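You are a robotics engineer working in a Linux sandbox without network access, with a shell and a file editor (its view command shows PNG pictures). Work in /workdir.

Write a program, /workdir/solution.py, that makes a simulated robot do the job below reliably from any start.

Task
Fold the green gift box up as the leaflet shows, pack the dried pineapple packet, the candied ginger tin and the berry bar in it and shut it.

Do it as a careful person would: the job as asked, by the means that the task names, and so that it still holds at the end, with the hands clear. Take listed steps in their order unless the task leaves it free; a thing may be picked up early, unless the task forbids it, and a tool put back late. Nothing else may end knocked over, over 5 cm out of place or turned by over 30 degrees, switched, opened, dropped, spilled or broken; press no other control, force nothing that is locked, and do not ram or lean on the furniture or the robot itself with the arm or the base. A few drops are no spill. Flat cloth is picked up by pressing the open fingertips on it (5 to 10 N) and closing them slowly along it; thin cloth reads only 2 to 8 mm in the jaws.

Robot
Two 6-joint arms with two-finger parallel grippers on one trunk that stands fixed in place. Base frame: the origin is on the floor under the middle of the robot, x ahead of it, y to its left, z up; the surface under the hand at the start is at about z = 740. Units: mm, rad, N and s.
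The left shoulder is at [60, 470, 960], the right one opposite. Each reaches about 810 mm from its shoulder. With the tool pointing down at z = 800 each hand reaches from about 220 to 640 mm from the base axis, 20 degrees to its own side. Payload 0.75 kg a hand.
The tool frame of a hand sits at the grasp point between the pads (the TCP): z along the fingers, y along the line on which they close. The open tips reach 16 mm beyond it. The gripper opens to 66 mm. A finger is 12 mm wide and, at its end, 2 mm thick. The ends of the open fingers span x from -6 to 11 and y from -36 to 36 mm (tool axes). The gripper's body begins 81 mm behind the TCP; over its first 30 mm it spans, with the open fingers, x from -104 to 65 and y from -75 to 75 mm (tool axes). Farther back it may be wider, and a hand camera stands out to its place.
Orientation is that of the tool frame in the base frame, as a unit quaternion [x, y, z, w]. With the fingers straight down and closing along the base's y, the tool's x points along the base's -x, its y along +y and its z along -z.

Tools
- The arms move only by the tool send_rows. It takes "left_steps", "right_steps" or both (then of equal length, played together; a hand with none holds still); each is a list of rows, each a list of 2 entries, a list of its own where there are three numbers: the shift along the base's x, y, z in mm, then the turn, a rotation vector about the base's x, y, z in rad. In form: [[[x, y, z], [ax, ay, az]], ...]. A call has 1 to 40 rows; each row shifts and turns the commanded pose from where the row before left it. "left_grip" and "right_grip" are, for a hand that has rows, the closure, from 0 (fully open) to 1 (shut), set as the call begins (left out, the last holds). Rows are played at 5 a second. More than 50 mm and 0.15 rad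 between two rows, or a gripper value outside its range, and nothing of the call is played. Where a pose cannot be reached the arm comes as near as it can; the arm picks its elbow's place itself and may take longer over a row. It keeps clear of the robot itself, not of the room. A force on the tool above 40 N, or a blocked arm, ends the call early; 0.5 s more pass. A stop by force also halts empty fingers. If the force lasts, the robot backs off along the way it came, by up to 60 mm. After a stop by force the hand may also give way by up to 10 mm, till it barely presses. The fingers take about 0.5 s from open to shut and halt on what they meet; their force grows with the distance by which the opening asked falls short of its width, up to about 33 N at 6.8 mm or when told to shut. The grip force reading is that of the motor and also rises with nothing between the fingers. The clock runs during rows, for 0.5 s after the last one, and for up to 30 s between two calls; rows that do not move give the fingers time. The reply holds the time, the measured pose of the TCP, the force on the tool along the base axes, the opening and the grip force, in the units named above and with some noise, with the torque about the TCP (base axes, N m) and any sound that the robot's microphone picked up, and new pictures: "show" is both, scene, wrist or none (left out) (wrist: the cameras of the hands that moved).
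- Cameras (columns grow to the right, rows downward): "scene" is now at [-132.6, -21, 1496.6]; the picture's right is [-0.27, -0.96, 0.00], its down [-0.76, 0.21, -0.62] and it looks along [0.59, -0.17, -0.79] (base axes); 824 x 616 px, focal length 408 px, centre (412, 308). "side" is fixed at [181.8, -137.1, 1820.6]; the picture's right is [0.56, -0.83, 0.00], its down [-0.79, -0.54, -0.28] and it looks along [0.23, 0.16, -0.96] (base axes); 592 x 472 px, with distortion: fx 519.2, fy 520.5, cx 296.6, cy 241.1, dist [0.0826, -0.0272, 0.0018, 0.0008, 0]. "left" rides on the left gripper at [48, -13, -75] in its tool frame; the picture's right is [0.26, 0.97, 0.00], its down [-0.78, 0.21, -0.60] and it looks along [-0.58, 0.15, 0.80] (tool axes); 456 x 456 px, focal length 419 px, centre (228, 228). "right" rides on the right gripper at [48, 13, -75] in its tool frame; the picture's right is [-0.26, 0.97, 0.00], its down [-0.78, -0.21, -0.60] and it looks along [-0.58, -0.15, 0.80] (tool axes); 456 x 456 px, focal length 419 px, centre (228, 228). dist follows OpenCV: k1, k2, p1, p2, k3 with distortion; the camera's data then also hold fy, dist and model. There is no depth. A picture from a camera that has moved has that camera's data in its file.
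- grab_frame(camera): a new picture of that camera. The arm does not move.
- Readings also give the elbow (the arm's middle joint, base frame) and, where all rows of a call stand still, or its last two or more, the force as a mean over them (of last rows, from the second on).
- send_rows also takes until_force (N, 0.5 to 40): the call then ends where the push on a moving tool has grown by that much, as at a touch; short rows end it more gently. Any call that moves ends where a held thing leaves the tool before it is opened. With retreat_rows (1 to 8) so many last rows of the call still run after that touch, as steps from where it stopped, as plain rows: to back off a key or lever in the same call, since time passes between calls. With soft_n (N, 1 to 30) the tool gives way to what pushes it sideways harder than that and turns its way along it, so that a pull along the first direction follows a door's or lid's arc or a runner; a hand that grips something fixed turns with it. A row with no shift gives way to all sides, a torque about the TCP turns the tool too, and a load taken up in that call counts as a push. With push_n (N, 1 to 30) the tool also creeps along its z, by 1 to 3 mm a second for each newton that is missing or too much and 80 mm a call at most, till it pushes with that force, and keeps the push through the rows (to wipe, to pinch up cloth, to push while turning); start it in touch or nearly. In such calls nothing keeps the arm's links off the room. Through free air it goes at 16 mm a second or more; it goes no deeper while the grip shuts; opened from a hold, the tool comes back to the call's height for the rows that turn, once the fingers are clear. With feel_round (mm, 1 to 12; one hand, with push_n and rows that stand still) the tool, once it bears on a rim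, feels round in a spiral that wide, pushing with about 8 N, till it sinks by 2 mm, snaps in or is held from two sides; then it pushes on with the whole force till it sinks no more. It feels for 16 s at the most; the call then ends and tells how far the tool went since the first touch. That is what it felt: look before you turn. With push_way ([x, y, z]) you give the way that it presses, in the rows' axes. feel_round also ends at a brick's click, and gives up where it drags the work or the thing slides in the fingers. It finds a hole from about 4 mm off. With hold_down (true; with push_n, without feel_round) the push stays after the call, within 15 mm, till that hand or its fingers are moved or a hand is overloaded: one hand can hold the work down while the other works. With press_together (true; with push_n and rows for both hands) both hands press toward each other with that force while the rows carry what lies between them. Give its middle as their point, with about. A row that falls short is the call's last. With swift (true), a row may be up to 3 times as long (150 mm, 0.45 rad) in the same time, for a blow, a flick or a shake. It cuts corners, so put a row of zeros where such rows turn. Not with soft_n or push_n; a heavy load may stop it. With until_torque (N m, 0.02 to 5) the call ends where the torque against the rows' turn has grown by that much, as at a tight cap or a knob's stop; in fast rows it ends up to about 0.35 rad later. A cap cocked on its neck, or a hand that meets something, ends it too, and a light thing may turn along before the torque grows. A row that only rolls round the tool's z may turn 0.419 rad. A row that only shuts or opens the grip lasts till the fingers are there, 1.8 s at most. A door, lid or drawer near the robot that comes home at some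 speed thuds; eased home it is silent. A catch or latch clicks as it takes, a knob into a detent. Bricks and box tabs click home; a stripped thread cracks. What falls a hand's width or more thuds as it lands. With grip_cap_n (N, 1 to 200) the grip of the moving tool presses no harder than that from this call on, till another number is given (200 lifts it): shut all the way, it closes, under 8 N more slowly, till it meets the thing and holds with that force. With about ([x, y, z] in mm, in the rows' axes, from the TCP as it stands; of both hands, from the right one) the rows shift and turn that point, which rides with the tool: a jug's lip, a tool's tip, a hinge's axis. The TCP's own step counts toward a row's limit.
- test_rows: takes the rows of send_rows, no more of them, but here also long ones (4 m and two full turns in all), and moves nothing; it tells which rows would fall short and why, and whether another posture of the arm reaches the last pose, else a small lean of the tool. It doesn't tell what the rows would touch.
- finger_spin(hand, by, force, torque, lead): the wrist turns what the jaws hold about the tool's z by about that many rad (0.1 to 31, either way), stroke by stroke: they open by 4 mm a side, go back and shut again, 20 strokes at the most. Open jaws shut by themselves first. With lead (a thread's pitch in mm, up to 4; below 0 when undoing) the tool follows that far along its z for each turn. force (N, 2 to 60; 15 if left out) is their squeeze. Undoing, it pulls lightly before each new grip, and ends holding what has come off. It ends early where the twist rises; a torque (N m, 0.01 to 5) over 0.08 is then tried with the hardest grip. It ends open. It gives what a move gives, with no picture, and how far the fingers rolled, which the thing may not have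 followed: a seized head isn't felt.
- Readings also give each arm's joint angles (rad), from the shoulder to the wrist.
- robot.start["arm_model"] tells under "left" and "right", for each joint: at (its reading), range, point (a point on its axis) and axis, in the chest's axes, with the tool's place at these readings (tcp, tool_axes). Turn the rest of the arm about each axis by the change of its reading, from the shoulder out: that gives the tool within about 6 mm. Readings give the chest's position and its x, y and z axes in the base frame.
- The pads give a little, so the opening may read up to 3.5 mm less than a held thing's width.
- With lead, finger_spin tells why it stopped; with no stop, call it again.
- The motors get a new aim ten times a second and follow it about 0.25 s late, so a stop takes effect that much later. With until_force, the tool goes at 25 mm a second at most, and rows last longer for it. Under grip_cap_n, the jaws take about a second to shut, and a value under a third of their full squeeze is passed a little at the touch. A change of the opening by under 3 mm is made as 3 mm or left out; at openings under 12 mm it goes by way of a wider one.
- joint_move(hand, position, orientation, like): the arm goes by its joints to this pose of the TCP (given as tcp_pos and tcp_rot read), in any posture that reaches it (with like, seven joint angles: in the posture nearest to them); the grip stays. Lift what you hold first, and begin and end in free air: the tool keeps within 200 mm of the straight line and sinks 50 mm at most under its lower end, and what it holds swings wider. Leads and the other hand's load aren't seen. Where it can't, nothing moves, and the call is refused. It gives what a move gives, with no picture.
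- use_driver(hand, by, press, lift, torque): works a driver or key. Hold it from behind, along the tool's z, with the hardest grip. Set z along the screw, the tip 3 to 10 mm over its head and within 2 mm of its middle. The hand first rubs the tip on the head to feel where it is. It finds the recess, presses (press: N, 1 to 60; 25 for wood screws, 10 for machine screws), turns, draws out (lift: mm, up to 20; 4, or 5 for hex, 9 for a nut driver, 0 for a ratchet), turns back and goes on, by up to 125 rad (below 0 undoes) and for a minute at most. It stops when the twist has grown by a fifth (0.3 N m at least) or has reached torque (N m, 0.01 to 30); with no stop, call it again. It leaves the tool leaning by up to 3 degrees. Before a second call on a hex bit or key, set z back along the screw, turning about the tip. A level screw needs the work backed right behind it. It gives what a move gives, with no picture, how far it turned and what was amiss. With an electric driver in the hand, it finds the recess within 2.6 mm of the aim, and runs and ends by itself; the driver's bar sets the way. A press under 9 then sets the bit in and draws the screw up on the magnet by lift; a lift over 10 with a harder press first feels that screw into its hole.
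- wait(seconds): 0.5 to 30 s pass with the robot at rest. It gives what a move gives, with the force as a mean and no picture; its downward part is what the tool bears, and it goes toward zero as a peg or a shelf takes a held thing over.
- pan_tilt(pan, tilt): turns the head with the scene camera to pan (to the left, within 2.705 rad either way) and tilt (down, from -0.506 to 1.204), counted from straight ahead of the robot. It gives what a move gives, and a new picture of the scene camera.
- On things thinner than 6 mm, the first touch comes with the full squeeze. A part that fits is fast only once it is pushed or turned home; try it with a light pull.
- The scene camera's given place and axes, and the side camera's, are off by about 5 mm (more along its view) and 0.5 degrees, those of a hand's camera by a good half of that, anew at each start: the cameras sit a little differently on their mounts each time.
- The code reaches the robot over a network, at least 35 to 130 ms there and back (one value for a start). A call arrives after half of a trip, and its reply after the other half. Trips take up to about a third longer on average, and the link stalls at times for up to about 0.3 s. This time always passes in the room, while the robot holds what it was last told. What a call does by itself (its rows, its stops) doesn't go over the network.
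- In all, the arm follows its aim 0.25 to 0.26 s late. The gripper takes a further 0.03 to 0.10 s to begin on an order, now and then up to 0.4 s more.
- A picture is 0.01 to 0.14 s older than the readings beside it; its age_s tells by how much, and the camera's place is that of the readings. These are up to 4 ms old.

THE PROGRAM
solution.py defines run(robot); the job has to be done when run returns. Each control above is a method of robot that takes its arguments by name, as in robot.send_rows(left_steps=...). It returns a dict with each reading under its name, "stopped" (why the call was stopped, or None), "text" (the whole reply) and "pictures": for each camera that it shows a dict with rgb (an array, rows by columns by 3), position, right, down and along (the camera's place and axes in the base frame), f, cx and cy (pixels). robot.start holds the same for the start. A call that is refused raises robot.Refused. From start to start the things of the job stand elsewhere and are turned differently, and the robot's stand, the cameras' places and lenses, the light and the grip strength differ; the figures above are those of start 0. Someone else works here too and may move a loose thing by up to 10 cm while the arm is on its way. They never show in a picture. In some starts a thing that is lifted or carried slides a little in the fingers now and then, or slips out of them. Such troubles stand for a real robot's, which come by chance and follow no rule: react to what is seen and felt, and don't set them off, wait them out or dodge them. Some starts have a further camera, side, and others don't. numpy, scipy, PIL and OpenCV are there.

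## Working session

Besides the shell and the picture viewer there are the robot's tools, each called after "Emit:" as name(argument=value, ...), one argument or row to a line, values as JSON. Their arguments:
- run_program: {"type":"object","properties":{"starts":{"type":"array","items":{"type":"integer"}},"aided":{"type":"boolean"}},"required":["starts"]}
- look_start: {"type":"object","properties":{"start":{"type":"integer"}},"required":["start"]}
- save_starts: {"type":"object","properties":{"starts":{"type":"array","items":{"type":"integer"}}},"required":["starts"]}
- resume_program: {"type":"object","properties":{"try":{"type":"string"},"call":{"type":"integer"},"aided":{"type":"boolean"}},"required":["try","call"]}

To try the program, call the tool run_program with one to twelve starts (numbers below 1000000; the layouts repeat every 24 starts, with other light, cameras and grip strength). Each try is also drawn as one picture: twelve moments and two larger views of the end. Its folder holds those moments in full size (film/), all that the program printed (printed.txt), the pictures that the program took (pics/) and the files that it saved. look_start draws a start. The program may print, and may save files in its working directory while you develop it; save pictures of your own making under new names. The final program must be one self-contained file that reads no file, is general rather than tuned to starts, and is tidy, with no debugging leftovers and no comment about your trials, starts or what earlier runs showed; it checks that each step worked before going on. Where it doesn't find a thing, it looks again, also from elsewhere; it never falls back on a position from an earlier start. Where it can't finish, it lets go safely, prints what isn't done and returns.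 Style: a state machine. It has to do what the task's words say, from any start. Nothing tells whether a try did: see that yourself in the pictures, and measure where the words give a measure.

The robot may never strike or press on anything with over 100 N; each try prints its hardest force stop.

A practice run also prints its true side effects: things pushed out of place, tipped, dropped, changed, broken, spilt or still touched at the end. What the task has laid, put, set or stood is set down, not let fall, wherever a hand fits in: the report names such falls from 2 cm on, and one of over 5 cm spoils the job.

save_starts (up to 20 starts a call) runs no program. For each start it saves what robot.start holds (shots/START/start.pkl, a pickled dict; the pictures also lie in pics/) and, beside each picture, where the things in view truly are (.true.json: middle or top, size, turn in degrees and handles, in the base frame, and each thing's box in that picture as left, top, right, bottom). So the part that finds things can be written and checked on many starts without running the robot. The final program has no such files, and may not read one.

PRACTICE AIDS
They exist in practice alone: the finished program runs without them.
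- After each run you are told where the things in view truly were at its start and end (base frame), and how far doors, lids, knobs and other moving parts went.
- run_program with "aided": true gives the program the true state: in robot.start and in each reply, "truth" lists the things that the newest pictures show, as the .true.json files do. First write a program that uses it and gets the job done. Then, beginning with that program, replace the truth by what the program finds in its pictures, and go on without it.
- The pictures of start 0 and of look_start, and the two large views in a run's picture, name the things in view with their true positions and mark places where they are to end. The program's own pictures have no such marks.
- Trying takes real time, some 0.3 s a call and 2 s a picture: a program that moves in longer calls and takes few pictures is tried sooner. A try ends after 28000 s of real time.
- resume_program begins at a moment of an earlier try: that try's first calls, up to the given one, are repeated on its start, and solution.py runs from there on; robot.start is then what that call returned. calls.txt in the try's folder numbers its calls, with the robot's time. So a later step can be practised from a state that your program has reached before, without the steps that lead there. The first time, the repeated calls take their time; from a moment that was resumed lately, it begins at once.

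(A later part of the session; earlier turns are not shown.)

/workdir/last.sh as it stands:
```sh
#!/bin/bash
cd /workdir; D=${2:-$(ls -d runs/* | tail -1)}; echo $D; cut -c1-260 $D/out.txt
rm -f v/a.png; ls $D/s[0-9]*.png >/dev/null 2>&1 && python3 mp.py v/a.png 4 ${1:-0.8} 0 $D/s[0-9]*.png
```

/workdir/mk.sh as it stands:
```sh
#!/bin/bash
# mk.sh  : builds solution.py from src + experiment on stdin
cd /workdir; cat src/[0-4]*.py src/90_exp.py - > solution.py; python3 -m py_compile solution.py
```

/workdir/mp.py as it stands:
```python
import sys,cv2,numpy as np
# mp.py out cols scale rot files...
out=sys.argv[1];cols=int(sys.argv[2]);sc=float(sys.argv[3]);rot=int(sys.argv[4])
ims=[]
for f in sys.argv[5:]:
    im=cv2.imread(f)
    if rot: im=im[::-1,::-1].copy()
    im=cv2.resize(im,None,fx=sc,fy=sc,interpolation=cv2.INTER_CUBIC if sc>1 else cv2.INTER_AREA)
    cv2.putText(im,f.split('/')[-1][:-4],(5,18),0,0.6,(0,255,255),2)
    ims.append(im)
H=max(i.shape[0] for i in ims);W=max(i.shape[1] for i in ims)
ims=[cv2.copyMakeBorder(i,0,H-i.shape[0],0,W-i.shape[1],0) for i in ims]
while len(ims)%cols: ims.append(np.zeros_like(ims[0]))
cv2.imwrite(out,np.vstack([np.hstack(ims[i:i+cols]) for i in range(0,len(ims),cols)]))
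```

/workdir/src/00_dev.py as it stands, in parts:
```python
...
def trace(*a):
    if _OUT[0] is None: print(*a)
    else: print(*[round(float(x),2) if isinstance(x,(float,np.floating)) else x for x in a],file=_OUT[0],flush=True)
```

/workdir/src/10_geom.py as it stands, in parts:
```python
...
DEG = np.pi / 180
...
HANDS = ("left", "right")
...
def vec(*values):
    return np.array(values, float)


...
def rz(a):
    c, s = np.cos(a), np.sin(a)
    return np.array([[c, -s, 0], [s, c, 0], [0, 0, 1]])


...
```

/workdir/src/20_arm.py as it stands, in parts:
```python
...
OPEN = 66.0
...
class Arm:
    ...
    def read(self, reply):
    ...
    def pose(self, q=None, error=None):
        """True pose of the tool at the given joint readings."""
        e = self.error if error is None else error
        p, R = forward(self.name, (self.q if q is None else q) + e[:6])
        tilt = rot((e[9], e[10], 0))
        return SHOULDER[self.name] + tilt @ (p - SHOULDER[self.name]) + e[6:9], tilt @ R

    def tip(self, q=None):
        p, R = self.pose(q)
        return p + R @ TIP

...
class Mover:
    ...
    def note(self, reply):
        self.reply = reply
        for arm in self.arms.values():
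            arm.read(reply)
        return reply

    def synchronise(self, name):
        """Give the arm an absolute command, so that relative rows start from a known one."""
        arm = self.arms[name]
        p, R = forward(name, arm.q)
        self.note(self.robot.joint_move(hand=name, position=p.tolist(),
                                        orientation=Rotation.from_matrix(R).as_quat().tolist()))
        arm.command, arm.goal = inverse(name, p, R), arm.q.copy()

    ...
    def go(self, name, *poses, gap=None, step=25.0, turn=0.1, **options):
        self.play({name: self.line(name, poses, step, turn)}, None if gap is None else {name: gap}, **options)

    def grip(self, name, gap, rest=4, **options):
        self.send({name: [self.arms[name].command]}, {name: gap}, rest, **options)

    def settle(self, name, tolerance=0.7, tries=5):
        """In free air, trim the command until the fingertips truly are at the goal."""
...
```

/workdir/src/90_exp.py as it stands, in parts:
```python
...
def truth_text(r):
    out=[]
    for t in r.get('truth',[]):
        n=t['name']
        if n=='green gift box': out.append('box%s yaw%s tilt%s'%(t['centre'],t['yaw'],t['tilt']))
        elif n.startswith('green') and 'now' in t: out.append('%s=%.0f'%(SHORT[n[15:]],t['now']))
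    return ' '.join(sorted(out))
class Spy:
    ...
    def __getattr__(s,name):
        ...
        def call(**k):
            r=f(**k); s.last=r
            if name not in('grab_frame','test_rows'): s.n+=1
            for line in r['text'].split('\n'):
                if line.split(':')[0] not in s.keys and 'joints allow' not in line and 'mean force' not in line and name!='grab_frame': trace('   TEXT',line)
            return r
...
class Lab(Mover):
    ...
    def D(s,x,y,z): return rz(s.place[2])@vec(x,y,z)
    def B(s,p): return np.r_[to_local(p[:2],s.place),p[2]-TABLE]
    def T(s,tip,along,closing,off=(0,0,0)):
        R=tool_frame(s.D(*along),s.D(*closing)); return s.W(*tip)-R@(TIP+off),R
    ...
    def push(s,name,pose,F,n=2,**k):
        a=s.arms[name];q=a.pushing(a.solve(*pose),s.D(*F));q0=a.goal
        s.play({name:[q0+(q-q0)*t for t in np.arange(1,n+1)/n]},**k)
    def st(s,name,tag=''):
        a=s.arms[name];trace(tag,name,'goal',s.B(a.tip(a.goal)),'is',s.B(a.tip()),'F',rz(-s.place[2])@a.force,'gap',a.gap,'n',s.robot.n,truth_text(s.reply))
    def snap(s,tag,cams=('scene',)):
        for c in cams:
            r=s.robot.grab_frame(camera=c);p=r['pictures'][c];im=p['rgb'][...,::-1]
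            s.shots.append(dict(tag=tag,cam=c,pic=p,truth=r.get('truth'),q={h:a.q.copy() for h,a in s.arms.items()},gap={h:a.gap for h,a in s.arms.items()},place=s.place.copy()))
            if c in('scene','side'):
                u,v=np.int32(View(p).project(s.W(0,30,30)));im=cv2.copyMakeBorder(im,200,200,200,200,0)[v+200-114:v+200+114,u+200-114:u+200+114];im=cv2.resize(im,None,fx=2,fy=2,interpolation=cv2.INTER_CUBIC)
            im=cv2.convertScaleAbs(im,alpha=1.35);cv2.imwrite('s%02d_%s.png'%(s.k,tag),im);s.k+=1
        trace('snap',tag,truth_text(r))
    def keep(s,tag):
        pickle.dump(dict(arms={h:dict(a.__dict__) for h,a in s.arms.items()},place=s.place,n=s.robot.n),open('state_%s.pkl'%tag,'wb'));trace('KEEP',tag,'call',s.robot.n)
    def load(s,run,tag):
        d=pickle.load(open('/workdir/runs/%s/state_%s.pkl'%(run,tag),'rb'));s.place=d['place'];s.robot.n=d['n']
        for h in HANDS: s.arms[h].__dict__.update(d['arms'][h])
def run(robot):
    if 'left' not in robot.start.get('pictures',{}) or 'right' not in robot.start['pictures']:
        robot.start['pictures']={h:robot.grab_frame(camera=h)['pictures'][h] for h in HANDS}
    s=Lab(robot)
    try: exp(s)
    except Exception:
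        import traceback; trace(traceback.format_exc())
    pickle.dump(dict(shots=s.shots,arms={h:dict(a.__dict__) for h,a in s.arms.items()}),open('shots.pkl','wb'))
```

Emit:
resume_program(
  try="007_start12",
  call=25,
  aided=true,
)

```text
start 12: the program ran to its end; ended at 134 s after 31 calls; force stops 0; side effects: giftbox is still touched; giftbox right inner is still touched; picture: runs/015_start12/film.png
truly, at the start (base frame, mm): green gift box middle [368.0, 4.0, 741.0], turned -112.0 degrees; dried pineapple packet middle [271.0, 241.0, 753.0], turned 171.0 degrees; green gift box inside top [371.0, 3.0, 742.0], turned -112.0 degrees; candied ginger tin middle [461.0, 250.0, 753.0], turned 5.0 degrees; berry bar middle [565.0, 259.0, 750.0], turned 122.0 degrees; lamp post middle [531.0, 348.0, 835.0], turned -90.0 degrees; lamp post middle [531.0, 402.0, 835.0], turned -90.0 degrees; green gift box right outer wall middle [326.0, -99.0, 741.0], turned to -0.0 degrees (shut 90.0, open 0.0); kale marker middle [415.0, 375.0, 775.0], turned -90.0 degrees; basil marker middle [465.0, 375.0, 775.0], turned -90.0 degrees; green gift box right wall top middle [316.0, -124.0, 741.0], turned to -0.0 degrees (shut 90.0, open 0.0); green gift box back wall middle [438.0, -24.0, 741.0], turned to -0.0 degrees (shut 90.0, open 0.0); green gift box right back ear middle [398.0, -121.0, 741.0], turned to 0.0 degrees (shut 90.0, open 0.0); green gift box front wall middle [297.0, 32.0, 741.0], turned to 0.0 degrees (shut 90.0, open 0.0); green gift box right front ear middle [259.0, -66.0, 741.0], turned to -0.0 degrees (shut 90.0, open 0.0); chard marker middle [365.0, 375.0, 775.0], turned -90.0 degrees
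truly, at the end (base frame, mm): green gift box middle [369.0, 6.0, 741.0], turned -111.0 degrees; dried pineapple packet middle [271.0, 241.0, 753.0], turned 171.0 degrees; green gift box inside top [373.0, 5.0, 742.0], turned -111.0 degrees; candied ginger tin middle [461.0, 250.0, 753.0], turned 5.0 degrees; berry bar middle [565.0, 259.0, 750.0], turned 122.0 degrees; green gift box right inner wall middle [310.0, -147.0, 748.0], turned to 8.2 degrees (shut 90.0, open 0.0); green gift box right wall top middle [319.0, -123.0, 741.0], turned to 6.4 degrees (shut 90.0, open 0.0); green gift box left outer wall middle [410.0, 110.0, 741.0], turned to 0.1 degrees (shut 90.0, open 0.0); green gift box front wall middle [299.0, 34.0, 741.0], turned to 0.1 degrees (shut 90.0, open 0.0); green gift box back wall middle [440.0, -21.0, 741.0], turned to 0.0 degrees (shut 90.0, open 0.0); green gift box right outer wall middle [329.0, -97.0, 741.0], turned to -0.1 degrees (shut 90.0, open 0.0); green gift box left front ear middle [338.0, 131.0, 741.0], turned to 0.0 degrees (shut 90.0, open 0.0); green gift box right back ear middle [401.0, -119.0, 741.0], turned to 0.0 degrees (shut 90.0, open 0.0); green gift box left wall top middle [419.0, 135.0, 741.0], turned to -0.0 degrees (shut 90.0, open 0.0); green gift box left inner wall middle [429.0, 160.0, 741.0], turned to -0.0 degrees (shut 90.0, open 0.0); green gift box right front ear middle [262.0, -65.0, 741.0], turned to 0.0 degrees (shut 90.0, open 0.0)
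truly, parts that move: green gift box right outer wall turns from 90 (shut) to 0 (open) degrees: -0 at the start, -0.1 to -0 on the way, -0.1 at the end; green gift box right wall top turns from 90 (shut) to 0 (open) degrees: -0 at the start, -0.1 to 6.4 on the way, 6.4 at the end; green gift box back wall turns from 90 (shut) to 0 (open) degrees: -0 at the start, -0 to -0 on the way, 0 at the end; green gift box right back ear turns from 90 (shut) to 0 (open) degrees: 0 at the start, 0 to 0 on the way, 0 at the end; green gift box front wall turns from 90 (shut) to 0 (open) degrees: 0 at the start, 0 to 0.1 on the way, 0.1 at the end; green gift box right front ear turns from 90 (shut) to 0 (open) degrees: -0 at the start, -0 to -0 on the way, 0 at the end; green gift box left outer wall turns from 90 (shut) to 0 (open) degrees: -0 at the start, -0 to 0.1 on the way, 0.1 at the end; green gift box left front ear turns from 90 (shut) to 0 (open) degrees: -0 at the start, -0 to -0 on the way, 0 at the end
```

```bash
cd /workdir; ./last.sh 1
```

```text
runs/015_start12
touch left goal [-29.96  -0.03   3.5 ] is [-29.05  -0.15   4.38] F [-0.65 -3.4   0.3 ] gap 0.0 n 34 B=0 F=0 Lid=-0 box[368.0, 4.0, 741.0] yaw-112.0 tilt0 lBE=0 lFE=0 lI=-0 lO=0 lT=-0 rBE=0 rFE=-0 rO=-0
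hold left goal [-34.39  -7.36  -9.42] is [-29.15   0.12   3.77] F [ 0.76  1.83 14.5 ] gap 0.0 n 35 B=0 F=0 Lid=-0 box[368.0, 4.0, 741.0] yaw-112.0 tilt0 lBE=0 lFE=0 lI=-0 lO=0 lT=-0 rBE=0 rFE=0 rO=0
KEEP hold call 35
above right goal [194.  25.   3.] is [194.12  24.4    3.3 ] F [ 0.74  0.3  -1.7 ] gap 0.0 n 38 B=0 F=0 box[368.0, 4.0, 741.0] yaw-112.0 tilt0 lBE=0 lFE=0 lI=-0 lO=0 lT=-0 rBE=0 rI=-0 rO=0 rT=-0
rows right goal [194.  25.   3.] is [192.22  25.77   4.43] F [ 0.93 -0.16  1.8 ] gap 0.0 n 39 B=0 F=0 box[368.0, 4.0, 741.0] yaw-112.0 tilt0 lBE=0 lFE=0 lI=-0 lO=0 lT=-0 rBE=0 rI=-0 rO=0 rT=-0
time_s: 114.1
left_tcp_pos: [376.5, 35.1, 754.4]
left_tcp_rot: [0.846, 0.493, -0.155, 0.133]
left_ft_force: [0.8, -0.3, 14.1]
left_mean force: [0.49, 0.25, 14.01]
left_torque: [0.01, 0.07, 0.06]
left_finger_gap: 0.0
left_finger_force: 24.1
left_joint angles: [0.81, 0.819, 0.0, 1.41, 0.522, 0.787, -1.627]
left_elbow: [239.0, 281.9, 1121.0]
right_tcp_pos: [316.6, -201.4, 754.3]
right_tcp_rot: [0.17, 0.91, 0.37, 0.079]
right_ft_force: [-0.5, -0.8, 1.8]
right_mean force: [-0.52, -0.14, 0.03]
right_torque: [-0.07, 0.03, 0.0]
right_finger_gap: 0.0
right_finger_force: 24.3
right_joint angles: [0.602, 0.508, 0.0, 2.471, 2.454, 0.646, -1.449]
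right_elbow: [223.1, -358.1, 1193.0]
right joints allow a turn about the tool's z of: [2.793, -1.571]
chest position: [-0.3, -0.0, 960.1]
chest axes: [[1.0, 0.0, 0.0002], [0.0, 1.0, 0.0], [-0.0002, 0.0, 1.0]]
head pan, tilt: [-0.056, 0.962]
rows right goal [194.  25.   3.] is [189.98  27.78   0.06] F [13.09 -3.16 15.1 ] gap 0.0 n 40 B=0 F=0 box[368.0, 4.0, 741.0] yaw-112.0 tilt0 lBE=0 lFE=0 lI=-0 lO=0 lT=-0 rBE=0 rI=-0 rO=0 rT=-0
rows right goal [194.  25.   3.] is [189.53  28.22  -0.01] F [ 7.08 -0.66  5.9 ] gap 0.0 n 41 B=0 F=0 box[368.0, 4.0, 741.0] yaw-112.0 tilt0 lBE=0 lFE=0 lI=-0 lO=0 lT=-0 rBE=0 rI=-0 rO=0 rT=-0
rows right goal [194.  25.   3.] is [189.16  28.24  -0.03] F [ 6.47 -1.01  1.7 ] gap 0.0 n 42 B=0 F=0 box[368.0, 4.0, 741.0] yaw-112.0 tilt0 lBE=0 lFE=0 lI=-0 lO=0 lT=-0 rBE=0 rI=-0 rO=0 rT=-0
rows right goal [194.  25.   3.] is [187.65  30.22   0.04] F [12.66 -1.07  7.6 ] gap 0.0 n 43 B=0 F=0 box[368.0, 5.0, 741.0] yaw-112.0 tilt0 lBE=0 lFE=0 lI=-0 lO=0 lT=-0 rBE=0 rI=0 rO=0 rT=-0
rows right goal [194.  25.   3.] is [187.07  30.76   0.03] F [13.15 -1.73  4.7 ] gap 0.0 n 44 B=0 F=0 box[369.0, 5.0, 741.0] yaw-111.0 tilt0 lBE=0 lFE=0 lI=-0 lO=0 lT=-0 rBE=0 rI=0 rO=0 rT=-0
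rows right goal [194.  25.   3.] is [187.11  30.75   0.07] F [9.09 0.5  1.1 ] gap 0.0 n 45 B=0 F=0 box[369.0, 5.0, 741.0] yaw-111.0 tilt0 lBE=0 lFE=0 lI=-0 lO=0 lT=-0 rBE=0 rI=0 rO=0 rT=-0
rows right goal [194.  25.   3.] is [186.84  30.39   0.44] F [ 7.68  0.78 -2.5 ] gap 0.0 n 46 B=0 F=0 box[369.0, 5.0, 741.0] yaw-111.0 tilt0 lBE=0 lFE=0 lI=-0 lO=0 lT=-0 rBE=0 rI=0 rO=0 rT=-0
rows right goal [194.  25.   3.] is [186.82  30.57   2.08] F [8.59 0.94 0.5 ] gap 0.0 n 47 B=0 F=0 box[369.0, 6.0, 741.0] yaw-111.0 tilt0 lBE=0 lFE=0 lI=-0 lO=0 lT=-0 rBE=0 rI=1 rO=0 rT=1
rows right goal [194.  25.   3.] is [186.82  30.59   3.29] F [ 8.98  1.31 -2.7 ] gap 0.0 n 48 B=0 F=0 box[369.0, 6.0, 741.0] yaw-111.0 tilt0 lBE=0 lFE=0 lI=-0 lO=0 lT=-0 rBE=0 rI=2 rO=-0 rT=1
rows right goal [194.  25.   3.] is [186.21  30.76   4.99] F [ 9.23  0.44 -3.1 ] gap 0.0 n 49 B=0 F=0 box[369.0, 6.0, 741.0] yaw-111.0 tilt0 lBE=0 lFE=0 lI=-0 lO=0 lT=-0 rBE=0 rI=3 rO=-0 rT=2
rows right goal [194.  25.   3.] is [185.    31.58   8.76] F [ 9.92  1.38 -1.7 ] gap 0.0 n 50 B=0 F=0 box[369.0, 6.0, 741.0] yaw-111.0 tilt0 lBE=0 lFE=0 lI=-0 lO=0 lT=-0 rBE=0 rI=5 rO=-0 rT=4
rows right goal [194.  25.   3.] is [184.74  31.47  10.34] F [10.02  0.88 -1.5 ] gap 0.0 n 51 B=0 F=0 box[369.0, 6.0, 741.0] yaw-111.0 tilt0 lBE=0 lFE=0 lI=-0 lO=0 lT=-0 rBE=0 rI=6 rO=-0 rT=5
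rows right goal [194.  25.   3.] is [183.88  31.76  12.95] F [ 9.01  1.22 -1.4 ] gap 0.0 n 52 B=0 F=0 box[369.0, 6.0, 741.0] yaw-111.0 tilt0 lBE=0 lFE=0 lI=-0 lO=0 lT=-0 rBE=0 rI=8 rO=-0 rT=6
snap b B=0 F=0 box[369.0, 6.0, 741.0] yaw-111.0 tilt0 lFE=0 lI=-0 lO=0 lT=-0 rBE=0 rFE=0 rI=8 rO=-0 rT=6
```

```bash
cd /workdir; tail -22 runs/015_start12/calls.txt | cut -c1-150; python3 mp.py v/a.png 2 1 0 runs/015_start12/s0*.png
```

```text
35 102.5 s send_rows
36 103.7 s send_rows
37 105.0 s send_rows
38 110.0 s send_rows
39 111.2 s send_rows
40 112.3 s send_rows
41 114.1 s send_rows
42 116.1 s send_rows
43 117.9 s send_rows
44 119.7 s send_rows
45 121.6 s send_rows
46 123.4 s send_rows
47 124.6 s send_rows
48 125.9 s send_rows
49 127.1 s send_rows
50 128.3 s send_rows
51 129.6 s send_rows
52 130.8 s send_rows
53 132.0 s send_rows
54 133.3 s send_rows
55 133.4 s grab_frame
56 133.5 s grab_frame
```

View /workdir/v/a.png

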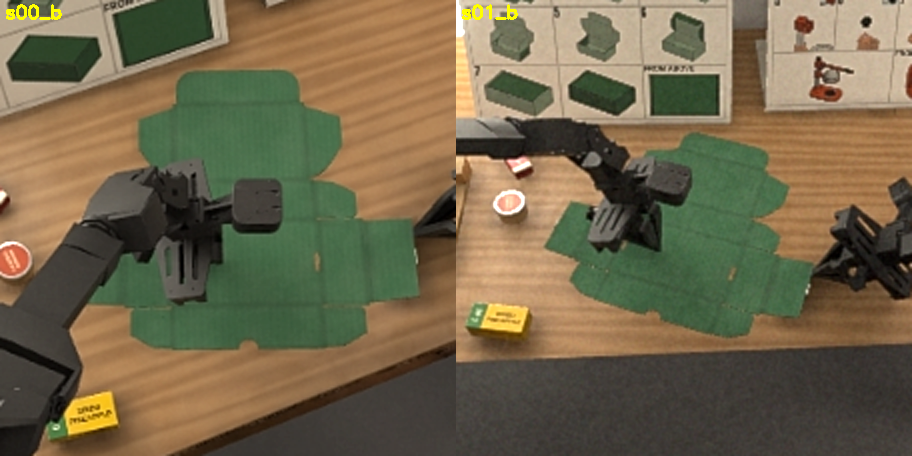

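```bash
cd /workdir; python3 - <<'E'
p='src/90_exp.py';t=open(p).read()
t=t.replace("if name not in('grab_frame','test_rows'): s.n+=1","s.n+=1")
t=t.replace("robot.start['pictures']={h:robot.grab_frame(camera=h)['pictures'][h] for h in HANDS}","robot.start['pictures']=pickle.load(open('/workdir/shots/12/start.pkl','rb'))['pictures']")
t=t.replace("def load(s,run,tag):","def load(s,run,tag,n=None):").replace("s.robot.n=d['n']","s.robot.n=n or d['n']")
t=t.replace("for h in HANDS: s.arms[h].__dict__.update(d['arms'][h])","for h in HANDS: s.arms[h].__dict__.update(d['arms'][h]);s.arms[h].read(s.robot.start) if h+'_tcp_pos' in s.robot.start else None")
t=t.replace("trace(tag,name,'goal',s.B(a.tip(a.goal)),'is',s.B(a.tip()),'F',rz(-s.place[2])@a.force,'gap',a.gap,'n',s.robot.n,truth_text(s.reply))","trace(tag,name[0],np.round(s.B(a.tip(a.goal)),1),'is',np.round(s.B(a.tip()),1),'F',np.round(rz(-s.place[2])@a.force),'g',a.gap,'n',s.robot.n,truth_text(s.reply))")
t=t.replace("out.append('box%s yaw%s tilt%s'%(t['centre'],t['yaw'],t['tilt']))","out.append('~%d,%d,%d/%d/%d'%(*t['centre'],t['yaw'],t['tilt']))")
t=t.replace("'now' in t: out.append(","'now' in t and abs(t['now'])>.5: out.append(")
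open(p,'w').write(t)
E
./mk.sh <<'E'
def exp(s):
    s.load('015_start12','hold',54)
    L,R='left','right'
    a=s.arms[R]
    def rows(d,n=1,**k):
        s.note(s.robot.send_rows(right_steps=[[(s.D(*d)/n).tolist(),[0,0,0]]]*n+[[[0,0,0],[0,0,0]]],**k)); s.st(R,'rows')
    s.st(R)
    s.robot.grab_frame(camera='scene')
    rows((-6,0,10),3);rows((-10,0,5),3);rows((-10,0,-5),3);rows((-10,0,-5),3);rows((-10,0,0),3);rows((-10,0,10),3);
    s.snap('a',('side','scene'))
    rows((60,0,0),5);s.note(s.robot.wait(seconds=5));s.st(R,'wait')
    s.snap('b',('side','scene'))
    rows((-60,0,0),5);rows((-10,0,0),3);rows((-10,0,0),3);rows((-10,0,0),3)
    s.snap('c',('side','scene'))
    rows((90,0,0),5);s.note(s.robot.wait(seconds=5));s.st(R,'wait')
    s.snap('d',('side','scene'))
E
```

```text
(no output)
```

Emit:
resume_program(
  try="015_start12",
  call=54,
  aided=true,
)

```text
start 12: the program ran to its end; ended at 164 s after 23 calls; force stops 0; side effects: giftbox is still touched; picture: runs/016_start12/film.png
truly, at the start (base frame, mm): green gift box middle [368.0, 4.0, 741.0], turned -112.0 degrees; dried pineapple packet middle [271.0, 241.0, 753.0], turned 171.0 degrees; green gift box inside top [371.0, 3.0, 742.0], turned -112.0 degrees; candied ginger tin middle [461.0, 250.0, 753.0], turned 5.0 degrees; berry bar middle [565.0, 259.0, 750.0], turned 122.0 degrees; lamp post middle [531.0, 348.0, 835.0], turned -90.0 degrees; lamp post middle [531.0, 402.0, 835.0], turned -90.0 degrees; green gift box right outer wall middle [326.0, -99.0, 741.0], turned to -0.0 degrees (shut 90.0, open 0.0); kale marker middle [415.0, 375.0, 775.0], turned -90.0 degrees; basil marker middle [465.0, 375.0, 775.0], turned -90.0 degrees; green gift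 box right wall top middle [316.0, -124.0, 741.0], turned to -0.0 degrees (shut 90.0, open 0.0); green gift box back wall middle [438.0, -24.0, 741.0], turned to -0.0 degrees (shut 90.0, open 0.0); green gift box right back ear middle [398.0, -121.0, 741.0], turned to 0.0 degrees (shut 90.0, open 0.0); green gift box front wall middle [297.0, 32.0, 741.0], turned to 0.0 degrees (shut 90.0, open 0.0); green gift box right front ear middle [259.0, -66.0, 741.0], turned to -0.0 degrees (shut 90.0, open 0.0); chard marker middle [365.0, 375.0, 775.0], turned -90.0 degrees
truly, at the end (base frame, mm): green gift box middle [372.0, 9.0, 741.0], turned -111.0 degrees; dried pineapple packet middle [271.0, 241.0, 753.0], turned 171.0 degrees; green gift box inside top [376.0, 8.0, 742.0], turned -111.0 degrees; candied ginger tin middle [461.0, 250.0, 753.0], turned 5.0 degrees; berry bar middle [565.0, 259.0, 750.0], turned 122.0 degrees; green gift box right inner wall middle [315.0, -140.0, 756.0], turned to 40.7 degrees (shut 90.0, open 0.0); green gift box right wall top middle [323.0, -120.0, 741.0], turned to -1.4 degrees (shut 90.0, open 0.0); green gift box left outer wall middle [412.0, 113.0, 741.0], turned to 0.2 degrees (shut 90.0, open 0.0); green gift box front wall middle [301.0, 36.0, 741.0], turned to 0.3 degrees (shut 90.0, open 0.0); green gift box back wall middle [443.0, -18.0, 741.0], turned to 0.0 degrees (shut 90.0, open 0.0); green gift box right outer wall middle [332.0, -94.0, 741.0], turned to 0.1 degrees (shut 90.0, open 0.0); green gift box left front ear middle [340.0, 134.0, 741.0], turned to 0.2 degrees (shut 90.0, open 0.0); green gift box left wall top middle [421.0, 138.0, 741.0], turned to -0.0 degrees (shut 90.0, open 0.0); green gift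 box right back ear middle [404.0, -116.0, 741.0], turned to 0.1 degrees (shut 90.0, open 0.0); green gift box left inner wall middle [431.0, 163.0, 741.0], turned to -0.0 degrees (shut 90.0, open 0.0); green gift box right front ear middle [265.0, -63.0, 741.0], turned to 0.0 degrees (shut 90.0, open 0.0)
truly, parts that move: green gift box right outer wall turns from 90 (shut) to 0 (open) degrees: -0 at the start, -0.2 to 0.1 on the way, 0.1 at the end; green gift box right wall top turns from 90 (shut) to 0 (open) degrees: -0 at the start, -1.4 to 12.1 on the way, -1.4 at the end; green gift box back wall turns from 90 (shut) to 0 (open) degrees: -0 at the start, -0 to 0.1 on the way, 0 at the end; green gift box right back ear turns from 90 (shut) to 0 (open) degrees: 0 at the start, 0 to 0.2 on the way, 0.1 at the end; green gift box front wall turns from 90 (shut) to 0 (open) degrees: 0 at the start, 0 to 0.3 on the way, 0.3 at the end; green gift box right front ear turns from 90 (shut) to 0 (open) degrees: -0 at the start, -0 to -0 on the way, 0 at the end; green gift box left outer wall turns from 90 (shut) to 0 (open) degrees: -0 at the start, -0 to 0.2 on the way, 0.2 at the end; green gift box left front ear turns from 90 (shut) to 0 (open) degrees: -0 at the start, -0 to 0.2 on the way, 0.2 at the end
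```

```bash
cd /workdir; ./last.sh 0.8
```

```text
runs/016_start12
 r [423.6  59.  273.8] is [183.6  31.6  13.1] F [ 9.  1. -1.] g 0.0 n 54 rI=8 rT=6 ~369,6,741/-111/0
rows r [423.6  59.  273.8] is [179.3  31.5  24.2] F [10.  1.  1.] g 0.0 n 56 rI=16 rT=12 ~369,6,741/-111/0
rows r [423.6  59.  273.8] is [166.2  33.3  35.4] F [13. -1.  9.] g 0.0 n 57 rI=44 rT=2 ~372,9,741/-111/0
rows r [423.6  59.  273.8] is [141.9  33.4  47.5] F [ 6. -1. 18.] g 0.0 n 58 rI=80 rT=-1 ~372,10,741/-111/0
rows r [423.6  59.  273.8] is [138.9  26.4  29.7] F [ 1. -0.  2.] g 0.0 n 59 rI=41 rT=-1 ~372,10,741/-111/0
rows r [423.6  59.  273.8] is [128.2  27.8  29.1] F [ 2. -1.  1.] g 0.0 n 60 rI=41 rT=-1 ~372,10,741/-111/0
rows r [423.6  59.  273.8] is [122.2  24.9  29.3] F [ 0. -1. -2.] g 0.0 n 61 rI=41 rT=-1 ~372,10,741/-111/0
snap a rI=41 rT=-1 ~372,10,741/-111/0
rows r [423.6  59.  273.8] is [176.8  24.1  33.7] F [-2.  1. -3.] g 0.0 n 64 rI=41 rT=-1 ~372,10,741/-111/0
wait r [423.6  59.  273.8] is [177.2  24.1  34.2] F [-1.  0. -2.] g 0.0 n 65 rI=41 rT=-1 ~372,9,741/-111/0
snap b rI=41 rT=-1 ~372,9,741/-111/0
rows r [423.6  59.  273.8] is [120.   26.3  39.6] F [ 2. -1.  1.] g 0.0 n 68 rI=41 rT=-1 ~372,9,741/-111/0
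rows r [423.6  59.  273.8] is [108.8  27.1  39.3] F [ 3. -1.  1.] g 0.0 n 69 rI=41 rT=-1 ~372,9,741/-111/0
rows r [423.6  59.  273.8] is [98.7 27.3 39.3] F [ 3. -0.  0.] g 0.0 n 70 rI=41 rT=-1 ~372,9,741/-111/0
rows r [423.6  59.  273.8] is [89.  27.4 38.8] F [ 2. -1.  1.] g 0.0 n 71 rI=41 rT=-1 ~372,9,741/-111/0
snap c rI=41 rT=-1 ~372,9,741/-111/0
rows r [423.6  59.  273.8] is [175.   26.2  33.7] F [-2.  1. -3.] g 0.0 n 74 rI=41 rT=-1 ~372,9,741/-111/0
wait r [423.6  59.  273.8] is [175.3  26.   34.2] F [-2.  2. -3.] g 0.0 n 75 rI=41 rT=-1 ~372,9,741/-111/0
snap d rI=41 rT=-1 ~372,9,741/-111/0
```

View /workdir/v/a.png

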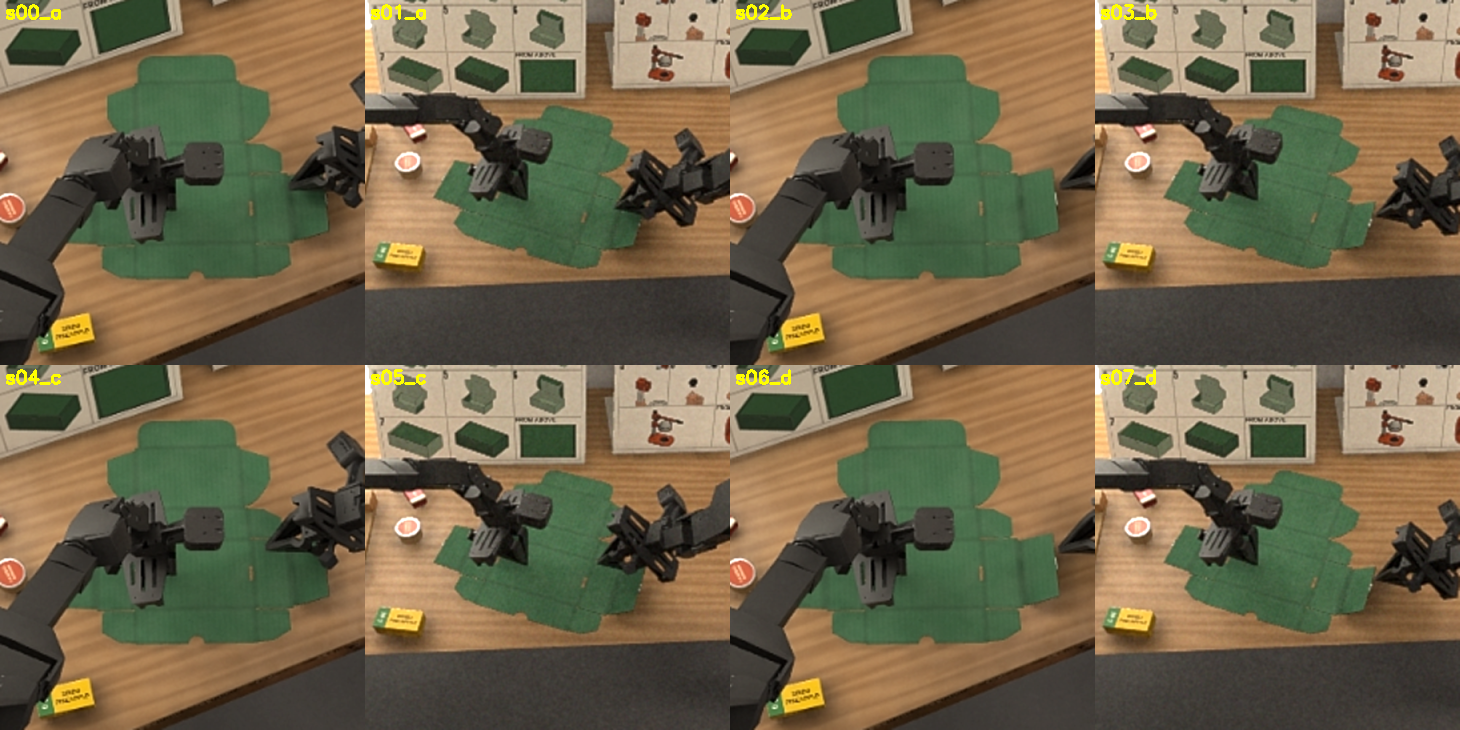

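```bash
cd /workdir; tail -2 runs/016_start12/calls.txt; ./mk.sh <<'E'
def exp(s):
    s.load('015_start12','hold',77)
    L,R='left','right'
    a=s.arms[R]
    s.robot.grab_frame(camera='scene')
    s.note(s.robot.wait(seconds=.5))
    s.synchronise(R); s.st(R,'sync')
    s.place[:2]+=(4,5); s.place[2]+=1*DEG
    ar=(-0.85,0,-0.53);c=(-1,0,0)
    ar=(-0.77,0,-0.64)
    P=lambda x,z: s.T((x,20,z),ar,c)
    s.go(R,P(200,34),P(200,8),step=12);s.st(R)
    for x,z in ((150,10),(140,15),(130,15),(120,15),(110,15),(100,15)):
        s.go(R,P(x,z),step=6);s.st(R,'in')
        s.go(R,P(x+45,z),step=10,rest=4);s.st(R,'    out')
    s.snap('d',('side','scene'))
    s.keep('end')
E
```

```text
76 164.2 s grab_frame
77 164.4 s grab_frame
```

Emit:
resume_program(
  try="016_start12",
  call=77,
  aided=true,
)

```text
start 12: the program ran to its end; ended at 200 s after 18 calls; force stops 0; side effects: giftbox is still touched; giftbox right inner is still touched; picture: runs/017_start12/film.png
truly, at the start (base frame, mm): green gift box middle [368.0, 4.0, 741.0], turned -112.0 degrees; dried pineapple packet middle [271.0, 241.0, 753.0], turned 171.0 degrees; green gift box inside top [371.0, 3.0, 742.0], turned -112.0 degrees; candied ginger tin middle [461.0, 250.0, 753.0], turned 5.0 degrees; berry bar middle [565.0, 259.0, 750.0], turned 122.0 degrees; lamp post middle [531.0, 348.0, 835.0], turned -90.0 degrees; lamp post middle [531.0, 402.0, 835.0], turned -90.0 degrees; green gift box right outer wall middle [326.0, -99.0, 741.0], turned to -0.0 degrees (shut 90.0, open 0.0); kale marker middle [415.0, 375.0, 775.0], turned -90.0 degrees; basil marker middle [465.0, 375.0, 775.0], turned -90.0 degrees; green gift box right wall top middle [316.0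, -124.0, 741.0], turned to -0.0 degrees (shut 90.0, open 0.0); green gift box back wall middle [438.0, -24.0, 741.0], turned to -0.0 degrees (shut 90.0, open 0.0); green gift box right back ear middle [398.0, -121.0, 741.0], turned to 0.0 degrees (shut 90.0, open 0.0); green gift box front wall middle [297.0, 32.0, 741.0], turned to 0.0 degrees (shut 90.0, open 0.0); green gift box right front ear middle [259.0, -66.0, 741.0], turned to -0.0 degrees (shut 90.0, open 0.0); chard marker middle [365.0, 375.0, 775.0], turned -90.0 degrees
truly, at the end (base frame, mm): green gift box middle [389.0, 24.0, 741.0], turned -106.0 degrees; dried pineapple packet middle [271.0, 241.0, 753.0], turned 171.0 degrees; green gift box inside top [393.0, 23.0, 742.0], turned -106.0 degrees; candied ginger tin middle [461.0, 250.0, 753.0], turned 5.0 degrees; berry bar middle [565.0, 259.0, 750.0], turned 122.0 degrees; green gift box right inner wall middle [345.0, -127.0, 760.0], turned to 41.4 degrees (shut 90.0, open 0.0); green gift box right wall top middle [350.0, -108.0, 743.0], turned to 1.4 degrees (shut 90.0, open 0.0); green gift box right outer wall middle [358.0, -82.0, 742.0], turned to 1.6 degrees (shut 90.0, open 0.0); green gift box front wall middle [316.0, 45.0, 741.0], turned to 0.4 degrees (shut 90.0, open 0.0); green gift box back wall middle [462.0, 3.0, 741.0], turned to 0.1 degrees (shut 90.0, open 0.0); green gift box left outer wall middle [420.0, 131.0, 741.0], turned to 0.4 degrees (shut 90.0, open 0.0); green gift box right front ear middle [288.0, -56.0, 741.0], turned to 0.1 degrees (shut 90.0, open 0.0); green gift box right back ear middle [431.0, -98.0, 741.0], turned to 0.4 degrees (shut 90.0, open 0.0); green gift box left front ear middle [347.0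, 146.0, 741.0], turned to 0.5 degrees (shut 90.0, open 0.0); green gift box left wall top middle [427.0, 157.0, 741.0], turned to -0.0 degrees (shut 90.0, open 0.0); green gift box left inner wall middle [435.0, 183.0, 742.0], turned to -0.0 degrees (shut 90.0, open 0.0)
truly, parts that move: green gift box right outer wall turns from 90 (shut) to 0 (open) degrees: -0 at the start, -0.2 to 11.2 on the way, 1.6 at the end; green gift box right wall top turns from 90 (shut) to 0 (open) degrees: -0 at the start, -1.4 to 12.1 on the way, 1.4 at the end; green gift box back wall turns from 90 (shut) to 0 (open) degrees: -0 at the start, -0 to 0.1 on the way, 0.1 at the end; green gift box right back ear turns from 90 (shut) to 0 (open) degrees: 0 at the start, 0 to 0.4 on the way, 0.4 at the end; green gift box front wall turns from 90 (shut) to 0 (open) degrees: 0 at the start, 0 to 0.4 on the way, 0.4 at the end; green gift box right front ear turns from 90 (shut) to 0 (open) degrees: -0 at the start, -0 to 0.1 on the way, 0.1 at the end; green gift box right inner wall turns from 90 (shut) to 0 (open) degrees: 8.2 at the start, 8.2 to 80.3 on the way, 41.4 at the end; green gift box left outer wall turns from 90 (shut) to 0 (open) degrees: 0.1 at the start, 0.1 to 0.4 on the way, 0.4 at the end
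```

```bash
cd /workdir; ./last.sh 0.8
```

```text
runs/017_start12
sync r [175.9  25.9  33.3] is [175.9  25.9  33.3] F [-1. -0.  1.] g 0.0 n 80 rI=41 rT=-1 ~372,9,741/-111/0
 r [200.  20.   8.] is [201.5  19.    7.1] F [ 0. -1.  3.] g 0.0 n 81 rI=41 rT=-1 ~372,9,741/-111/0
in r [150.  20.  10.] is [151.3  20.5   8.8] F [ 2. -1.  2.] g 0.0 n 82 rI=52 rO=2 rT=3 ~372,9,741/-111/0
    out r [195.  20.  10.] is [194.8  20.6   9.5] F [-2.  1. -3.] g 0.0 n 83 rI=41 rO=1 rT=1 ~372,9,741/-111/0
in r [140.  20.  15.] is [144.   20.8  11.2] F [ 4. -1.  2.] g 0.0 n 84 rI=66 rO=3 rT=6 ~372,9,741/-111/0
    out r [185.  20.  15.] is [184.   20.4  14. ] F [-1.  1. -2.] g 0.0 n 85 rI=41 rO=1 rT=1 ~372,9,741/-111/0
in r [130.  20.  15.] is [139.2  22.3   9.3] F [12. -2.  3.] g 0.0 n 86 rI=51 rO=11 rT=3 ~372,9,741/-111/0
    out r [175.  20.  15.] is [174.7  20.8  14.2] F [-0.  0. -3.] g 0.0 n 87 rI=41 rO=1 rT=1 ~372,9,741/-111/0
in r [120.  20.  15.] is [133.5  28.1   5.7] F [14. -1.  4.] g 0.0 n 88 rI=53 rO=9 rT=5 ~376,12,741/-109/0
    out r [165.  20.  15.] is [164.6  19.8  14.5] F [-1.  1. -2.] g 0.0 n 89 rI=41 rO=1 rT=1 ~377,13,741/-109/0
in r [110.  20.  15.] is [125.8  29.9   4.2] F [17. -0.  3.] g 0.0 n 90 rI=54 rO=7 rT=6 ~383,19,741/-108/0
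    out r [155.  20.  15.] is [154.6  19.   14.5] F [-1.  1. -3.] g 0.0 n 91 rI=41 rO=1 rT=1 ~383,19,741/-108/0
in r [100.  20.  15.] is [118.7  31.2   3.7] F [19.  1.  4.] g 0.0 n 92 rI=55 rO=7 rT=6 ~389,24,741/-106/0
    out r [145.  20.  15.] is [145.6  19.   13.7] F [-2.  0. -3.] g 0.0 n 93 rI=41 rO=2 rT=1 ~389,24,741/-106/0
snap d rI=41 rO=2 rT=1 ~389,24,741/-106/0
KEEP end call 95
```

```bash
cd /workdir; head -3 runs/007_start12/out.txt | cut -c1-200; python3 - <<'E'
p='src/90_exp.py';t=open(p).read()
t=t.replace('''    def st(s,name''','''    def cheat(s):
        t=[t for t in s.robot.last['truth'] if t['name']=='green gift box'][0]
        d=pickle.load(open('/workdir/runs/007_start12/state_cal.pkl','rb'))['place']-vec(368,4,-112*DEG)
        s.place=vec(t['centre'][0],t['centre'][1],t['yaw']*DEG)+d
    def st(s,name''')
open(p,'w').write(t)
E
./mk.sh <<'E'
def exp(s):
    s.load('017_start12','end')
    L,R='left','right'
    a=s.arms[R]
    s.robot.grab_frame(camera='scene'); s.cheat()
    def P(th,r=22,xh=140.9,zh=.75):
        u=vec(np.cos(th*DEG),0,np.sin(th*DEG));n=vec(-u[2],0,u[0])
        return s.T(vec(xh,20,zh)+r*u,-u,n)
    p,Rr=a.pose()
    s.go(R,(p+s.D(30,0,0),Rr),(p+s.D(50,0,40),Rr));s.go(R,P(44,70),gap=24);s.settle(R);s.go(R,P(44));s.grip(R,0);s.st(R,'pinch')
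    prev=44
    for th in (70,90,105,120,135,145):
        s.go(R,*[P(t) for t in np.linspace(prev,th,6)[1:]]);s.st(R,'to %d'%th)
        prev=max(44,th-42)
        s.go(R,*[P(t) for t in np.linspace(th,prev,6)[1:]]);s.grip(R,36);s.st(R,'    free');s.grip(R,0)
    s.snap('d',('side','scene'))
    s.keep('end')
E
```

```text
place [373.77  14.21  -1.96] box[368.0, 4.0, 741.0] yaw-112.0 tilt0
   TEXT left_mean force: [0.3, 0.16, 1.48]
   TEXT right_mean force: [-0.29, 0.21, 0.34]
```

Emit:
resume_program(
  try="017_start12",
  call=95,
  aided=true,
)

```text
start 12: the program ran to its end; ended at 239 s after 23 calls; force stops 1, the hardest at 40 N; side effects: giftbox is still touched; giftbox right inner is still touched; picture: runs/018_start12/film.png
truly, at the start (base frame, mm): green gift box middle [368.0, 4.0, 741.0], turned -112.0 degrees; dried pineapple packet middle [271.0, 241.0, 753.0], turned 171.0 degrees; green gift box inside top [371.0, 3.0, 742.0], turned -112.0 degrees; candied ginger tin middle [461.0, 250.0, 753.0], turned 5.0 degrees; berry bar middle [565.0, 259.0, 750.0], turned 122.0 degrees; lamp post middle [531.0, 348.0, 835.0], turned -90.0 degrees; lamp post middle [531.0, 402.0, 835.0], turned -90.0 degrees; green gift box right outer wall middle [326.0, -99.0, 741.0], turned to -0.0 degrees (shut 90.0, open 0.0); kale marker middle [415.0, 375.0, 775.0], turned -90.0 degrees; basil marker middle [465.0, 375.0, 775.0], turned -90.0 degrees; green gift box right wall top middle [316.0, -124.0, 741.0], turned to -0.0 degrees (shut 90.0, open 0.0); green gift box back wall middle [438.0, -24.0, 741.0], turned to -0.0 degrees (shut 90.0, open 0.0); green gift box right back ear middle [398.0, -121.0, 741.0], turned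 to 0.0 degrees (shut 90.0, open 0.0); green gift box front wall middle [297.0, 32.0, 741.0], turned to 0.0 degrees (shut 90.0, open 0.0); green gift box right front ear middle [259.0, -66.0, 741.0], turned to -0.0 degrees (shut 90.0, open 0.0); chard marker middle [365.0, 375.0, 775.0], turned -90.0 degrees
truly, at the end (base frame, mm): green gift box middle [392.0, 19.0, 741.0], turned -106.0 degrees; dried pineapple packet middle [271.0, 241.0, 753.0], turned 171.0 degrees; green gift box inside top [396.0, 18.0, 742.0], turned -106.0 degrees; candied ginger tin middle [461.0, 250.0, 753.0], turned 5.0 degrees; berry bar middle [565.0, 259.0, 750.0], turned 122.0 degrees; green gift box right inner wall middle [356.0, -106.0, 763.0], turned to 112.6 degrees (shut 90.0, open 0.0); green gift box right wall top middle [354.0, -114.0, 741.0], turned to 2.1 degrees (shut 90.0, open 0.0); green gift box right outer wall middle [361.0, -87.0, 741.0], turned to -0.1 degrees (shut 90.0, open 0.0); green gift box right back ear middle [434.0, -103.0, 741.0], turned to 0.4 degrees (shut 90.0, open 0.0); green gift box left outer wall middle [423.0, 126.0, 741.0], turned to 0.2 degrees (shut 90.0, open 0.0); green gift box front wall middle [319.0, 40.0, 741.0], turned to 0.4 degrees (shut 90.0, open 0.0); green gift box back wall middle [465.0, -2.0, 741.0], turned to -0.0 degrees (shut 90.0, open 0.0); green gift box left front ear middle [350.0, 141.0, 741.0], turned to 0.4 degrees (shut 90.0, open 0.0); green gift box left wall top middle [431.0, 152.0, 741.0], turned to -0.0 degrees (shut 90.0, open 0.0); green gift box right front ear middle [291.0, -61.0, 741.0], turned to 0.4 degrees (shut 90.0, open 0.0); green gift box right lid wing middle [512.0, -115.0, 741.0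], turned to 0.2 degrees (shut 90.0, open 0.0)
truly, parts that move: green gift box right outer wall turns from 90 (shut) to 0 (open) degrees: -0 at the start, -0.1 to 11.2 on the way, -0.1 at the end; green gift box right wall top turns from 90 (shut) to 0 (open) degrees: -0 at the start, -1.4 to 10.2 on the way, 2.1 at the end; green gift box back wall turns from 90 (shut) to 0 (open) degrees: -0 at the start, -0 to 0.1 on the way, -0 at the end; green gift box right back ear turns from 90 (shut) to 0 (open) degrees: 0 at the start, 0 to 0.4 on the way, 0.4 at the end; green gift box front wall turns from 90 (shut) to 0 (open) degrees: 0 at the start, 0 to 0.4 on the way, 0.4 at the end; green gift box right front ear turns from 90 (shut) to 0 (open) degrees: -0 at the start, -0 to 0.4 on the way, 0.4 at the end; green gift box right inner wall turns from 90 (shut) to 0 (open) degrees: 40.7 at the start, 40.7 to 112.7 on the way, 112.6 at the end; green gift box left outer wall turns from 90 (shut) to 0 (open) degrees: 0.2 at the start, 0.2 to 0.4 on the way, 0.2 at the end
```

```bash
cd /workdir; ./last.sh 0.8
```

```text
runs/018_start12
pinch r [156.7  20.   16. ] is [156.3  20.9  14.9] F [ 3. -2.  2.] g 0.8 n 105 rI=43 rT=1 ~389,24,741/-106/0
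to 70 r [148.4  20.   21.4] is [148.6  22.   21.1] F [ 4. -1.  1.] g 0.8 n 106 rI=64 rT=5 ~389,24,741/-106/0
    free r [156.7  20.   16. ] is [157.1  21.7  15.4] F [-1. -0.  2.] g 35.8 n 108 rI=41 rO=1 rT=1 ~388,23,741/-106/0
to 90 r [140.9  20.   22.8] is [142.2  23.3  22.2] F [ 5. -3.  2.] g 0.8 n 110 rI=82 rT=8 ~388,23,741/-106/0
    free r [155.6  20.   17.1] is [155.4  21.7  15.7] F [0. 1. 1.] g 35.8 n 112 rI=42 rT=1 ~388,22,741/-106/0
to 105 r [135.2  20.   22. ] is [138.   23.   20.7] F [ 8. -3.  2.] g 0.8 n 114 rI=94 rO=1 rT=10 ~387,22,741/-106/0
    free r [150.9  20.   20.4] is [151.8  23.5  19.9] F [-2.  1. -2.] g 35.8 n 116 rI=48 rO=1 rT=1 ~387,21,741/-106/0
   TEXT the right wrist leant on something, up to 31 N
   TEXT stops so far: 1, the hardest at 40 N
   TEXT stopped in row 11 (left hand): the force on the tool passed its limit at 40 N (the readings are from after the stop) (hand on the other arm); the commanded pose is now the measured one
Traceback (most recent call last):
  File "solution.py", line 639, in run
    try: exp(s)
         ~~~^^^
  File "solution.py", line 655, in exp
    s.go(R,*[P(t) for t in np.linspace(prev,th,6)[1:]]);s.st(R,'to %d'%th)
    ~~~~^^^^^^^^^^^^^^^^^^^^^^^^^^^^^^^^^^^^^^^^^^^^^^^
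  File "solution.py", line 295, in go
    self.play({name: self.line(name, poses, step, turn)}, None if gap is None else {name: gap}, **options)
    ~~~~~~~~~^^^^^^^^^^^^^^^^^^^^^^^^^^^^^^^^^^^^^^^^^^^^^^^^^^^^^^^^^^^^^^^^^^^^^^^^^^^^^^^^^^^^^^^^^^^^^
  File "solution.py", line 271, in play
    self.send(commands, gaps, rest, **options)
    ~~~~~~~~~^^^^^^^^^^^^^^^^^^^^^^^^^^^^^^^^^
  File "solution.py", line 292, in send
    raise Failed(f"a move was stopped: {reply['stopped']}")
<run_path>.Failed: a move was stopped: stopped in row 11 (left hand): the force on the tool passed its limit at 40 N (the readings are from after the stop) (hand on the other arm); the commanded pose is now the measured one
```

```bash
cd /workdir; ./mk.sh <<'E'
def exp(s):
    s.load('017_start12','end')
    L,R='left','right'
    a=s.arms[R]
    s.robot.grab_frame(camera='scene'); s.cheat()
    ar=(-0.7,0,-0.7);c=(-1,0,0)
    def P(th,r=40,xh=140.9,zh=.75):
        u=vec(np.cos(th*DEG),0,np.sin(th*DEG));n=vec(-u[2],0,u[0])
        return s.T(vec(xh,0,zh)+r*u-2.5*n,ar,c)
    p,Rr=a.pose()
    s.go(R,(p+s.D(30,0,0),Rr))
    # better hold
    al=(0.7,0,-0.7)
    p,Rr=s.arms[L].pose();s.go(L,(p+(0,0,15),Rr),s.T((0,0,25),al,(0,1,0)),gap=OPEN);s.go(L,s.T((0,0,8),al,(0,1,0)))
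    s.push(L,s.T((0,0,4.5),al,(0,1,0)),(3,2,-15)); s.st(L,'hold')
    s.keep('hold')
    s.go(R,P(20))
    for th,w in ((90,0),(90,25),(120,0),(140,0),(160,0),(175,0),(180,10)):
        s.go(R,*[P(t) for t in np.arange(20,th+1,10)],P(th));s.st(R,'to %d'%th)
        if w: s.note(s.robot.wait(seconds=w));s.st(R,'waited')
        s.go(R,*[P(t) for t in np.arange(th,19,-10)],P(20));s.st(R,'    free')
    s.note(s.robot.wait(seconds=20));s.st(R,'waited')
    s.snap('d',('side','scene'))
    s.keep('end')
E
```

```text
(no output)
```

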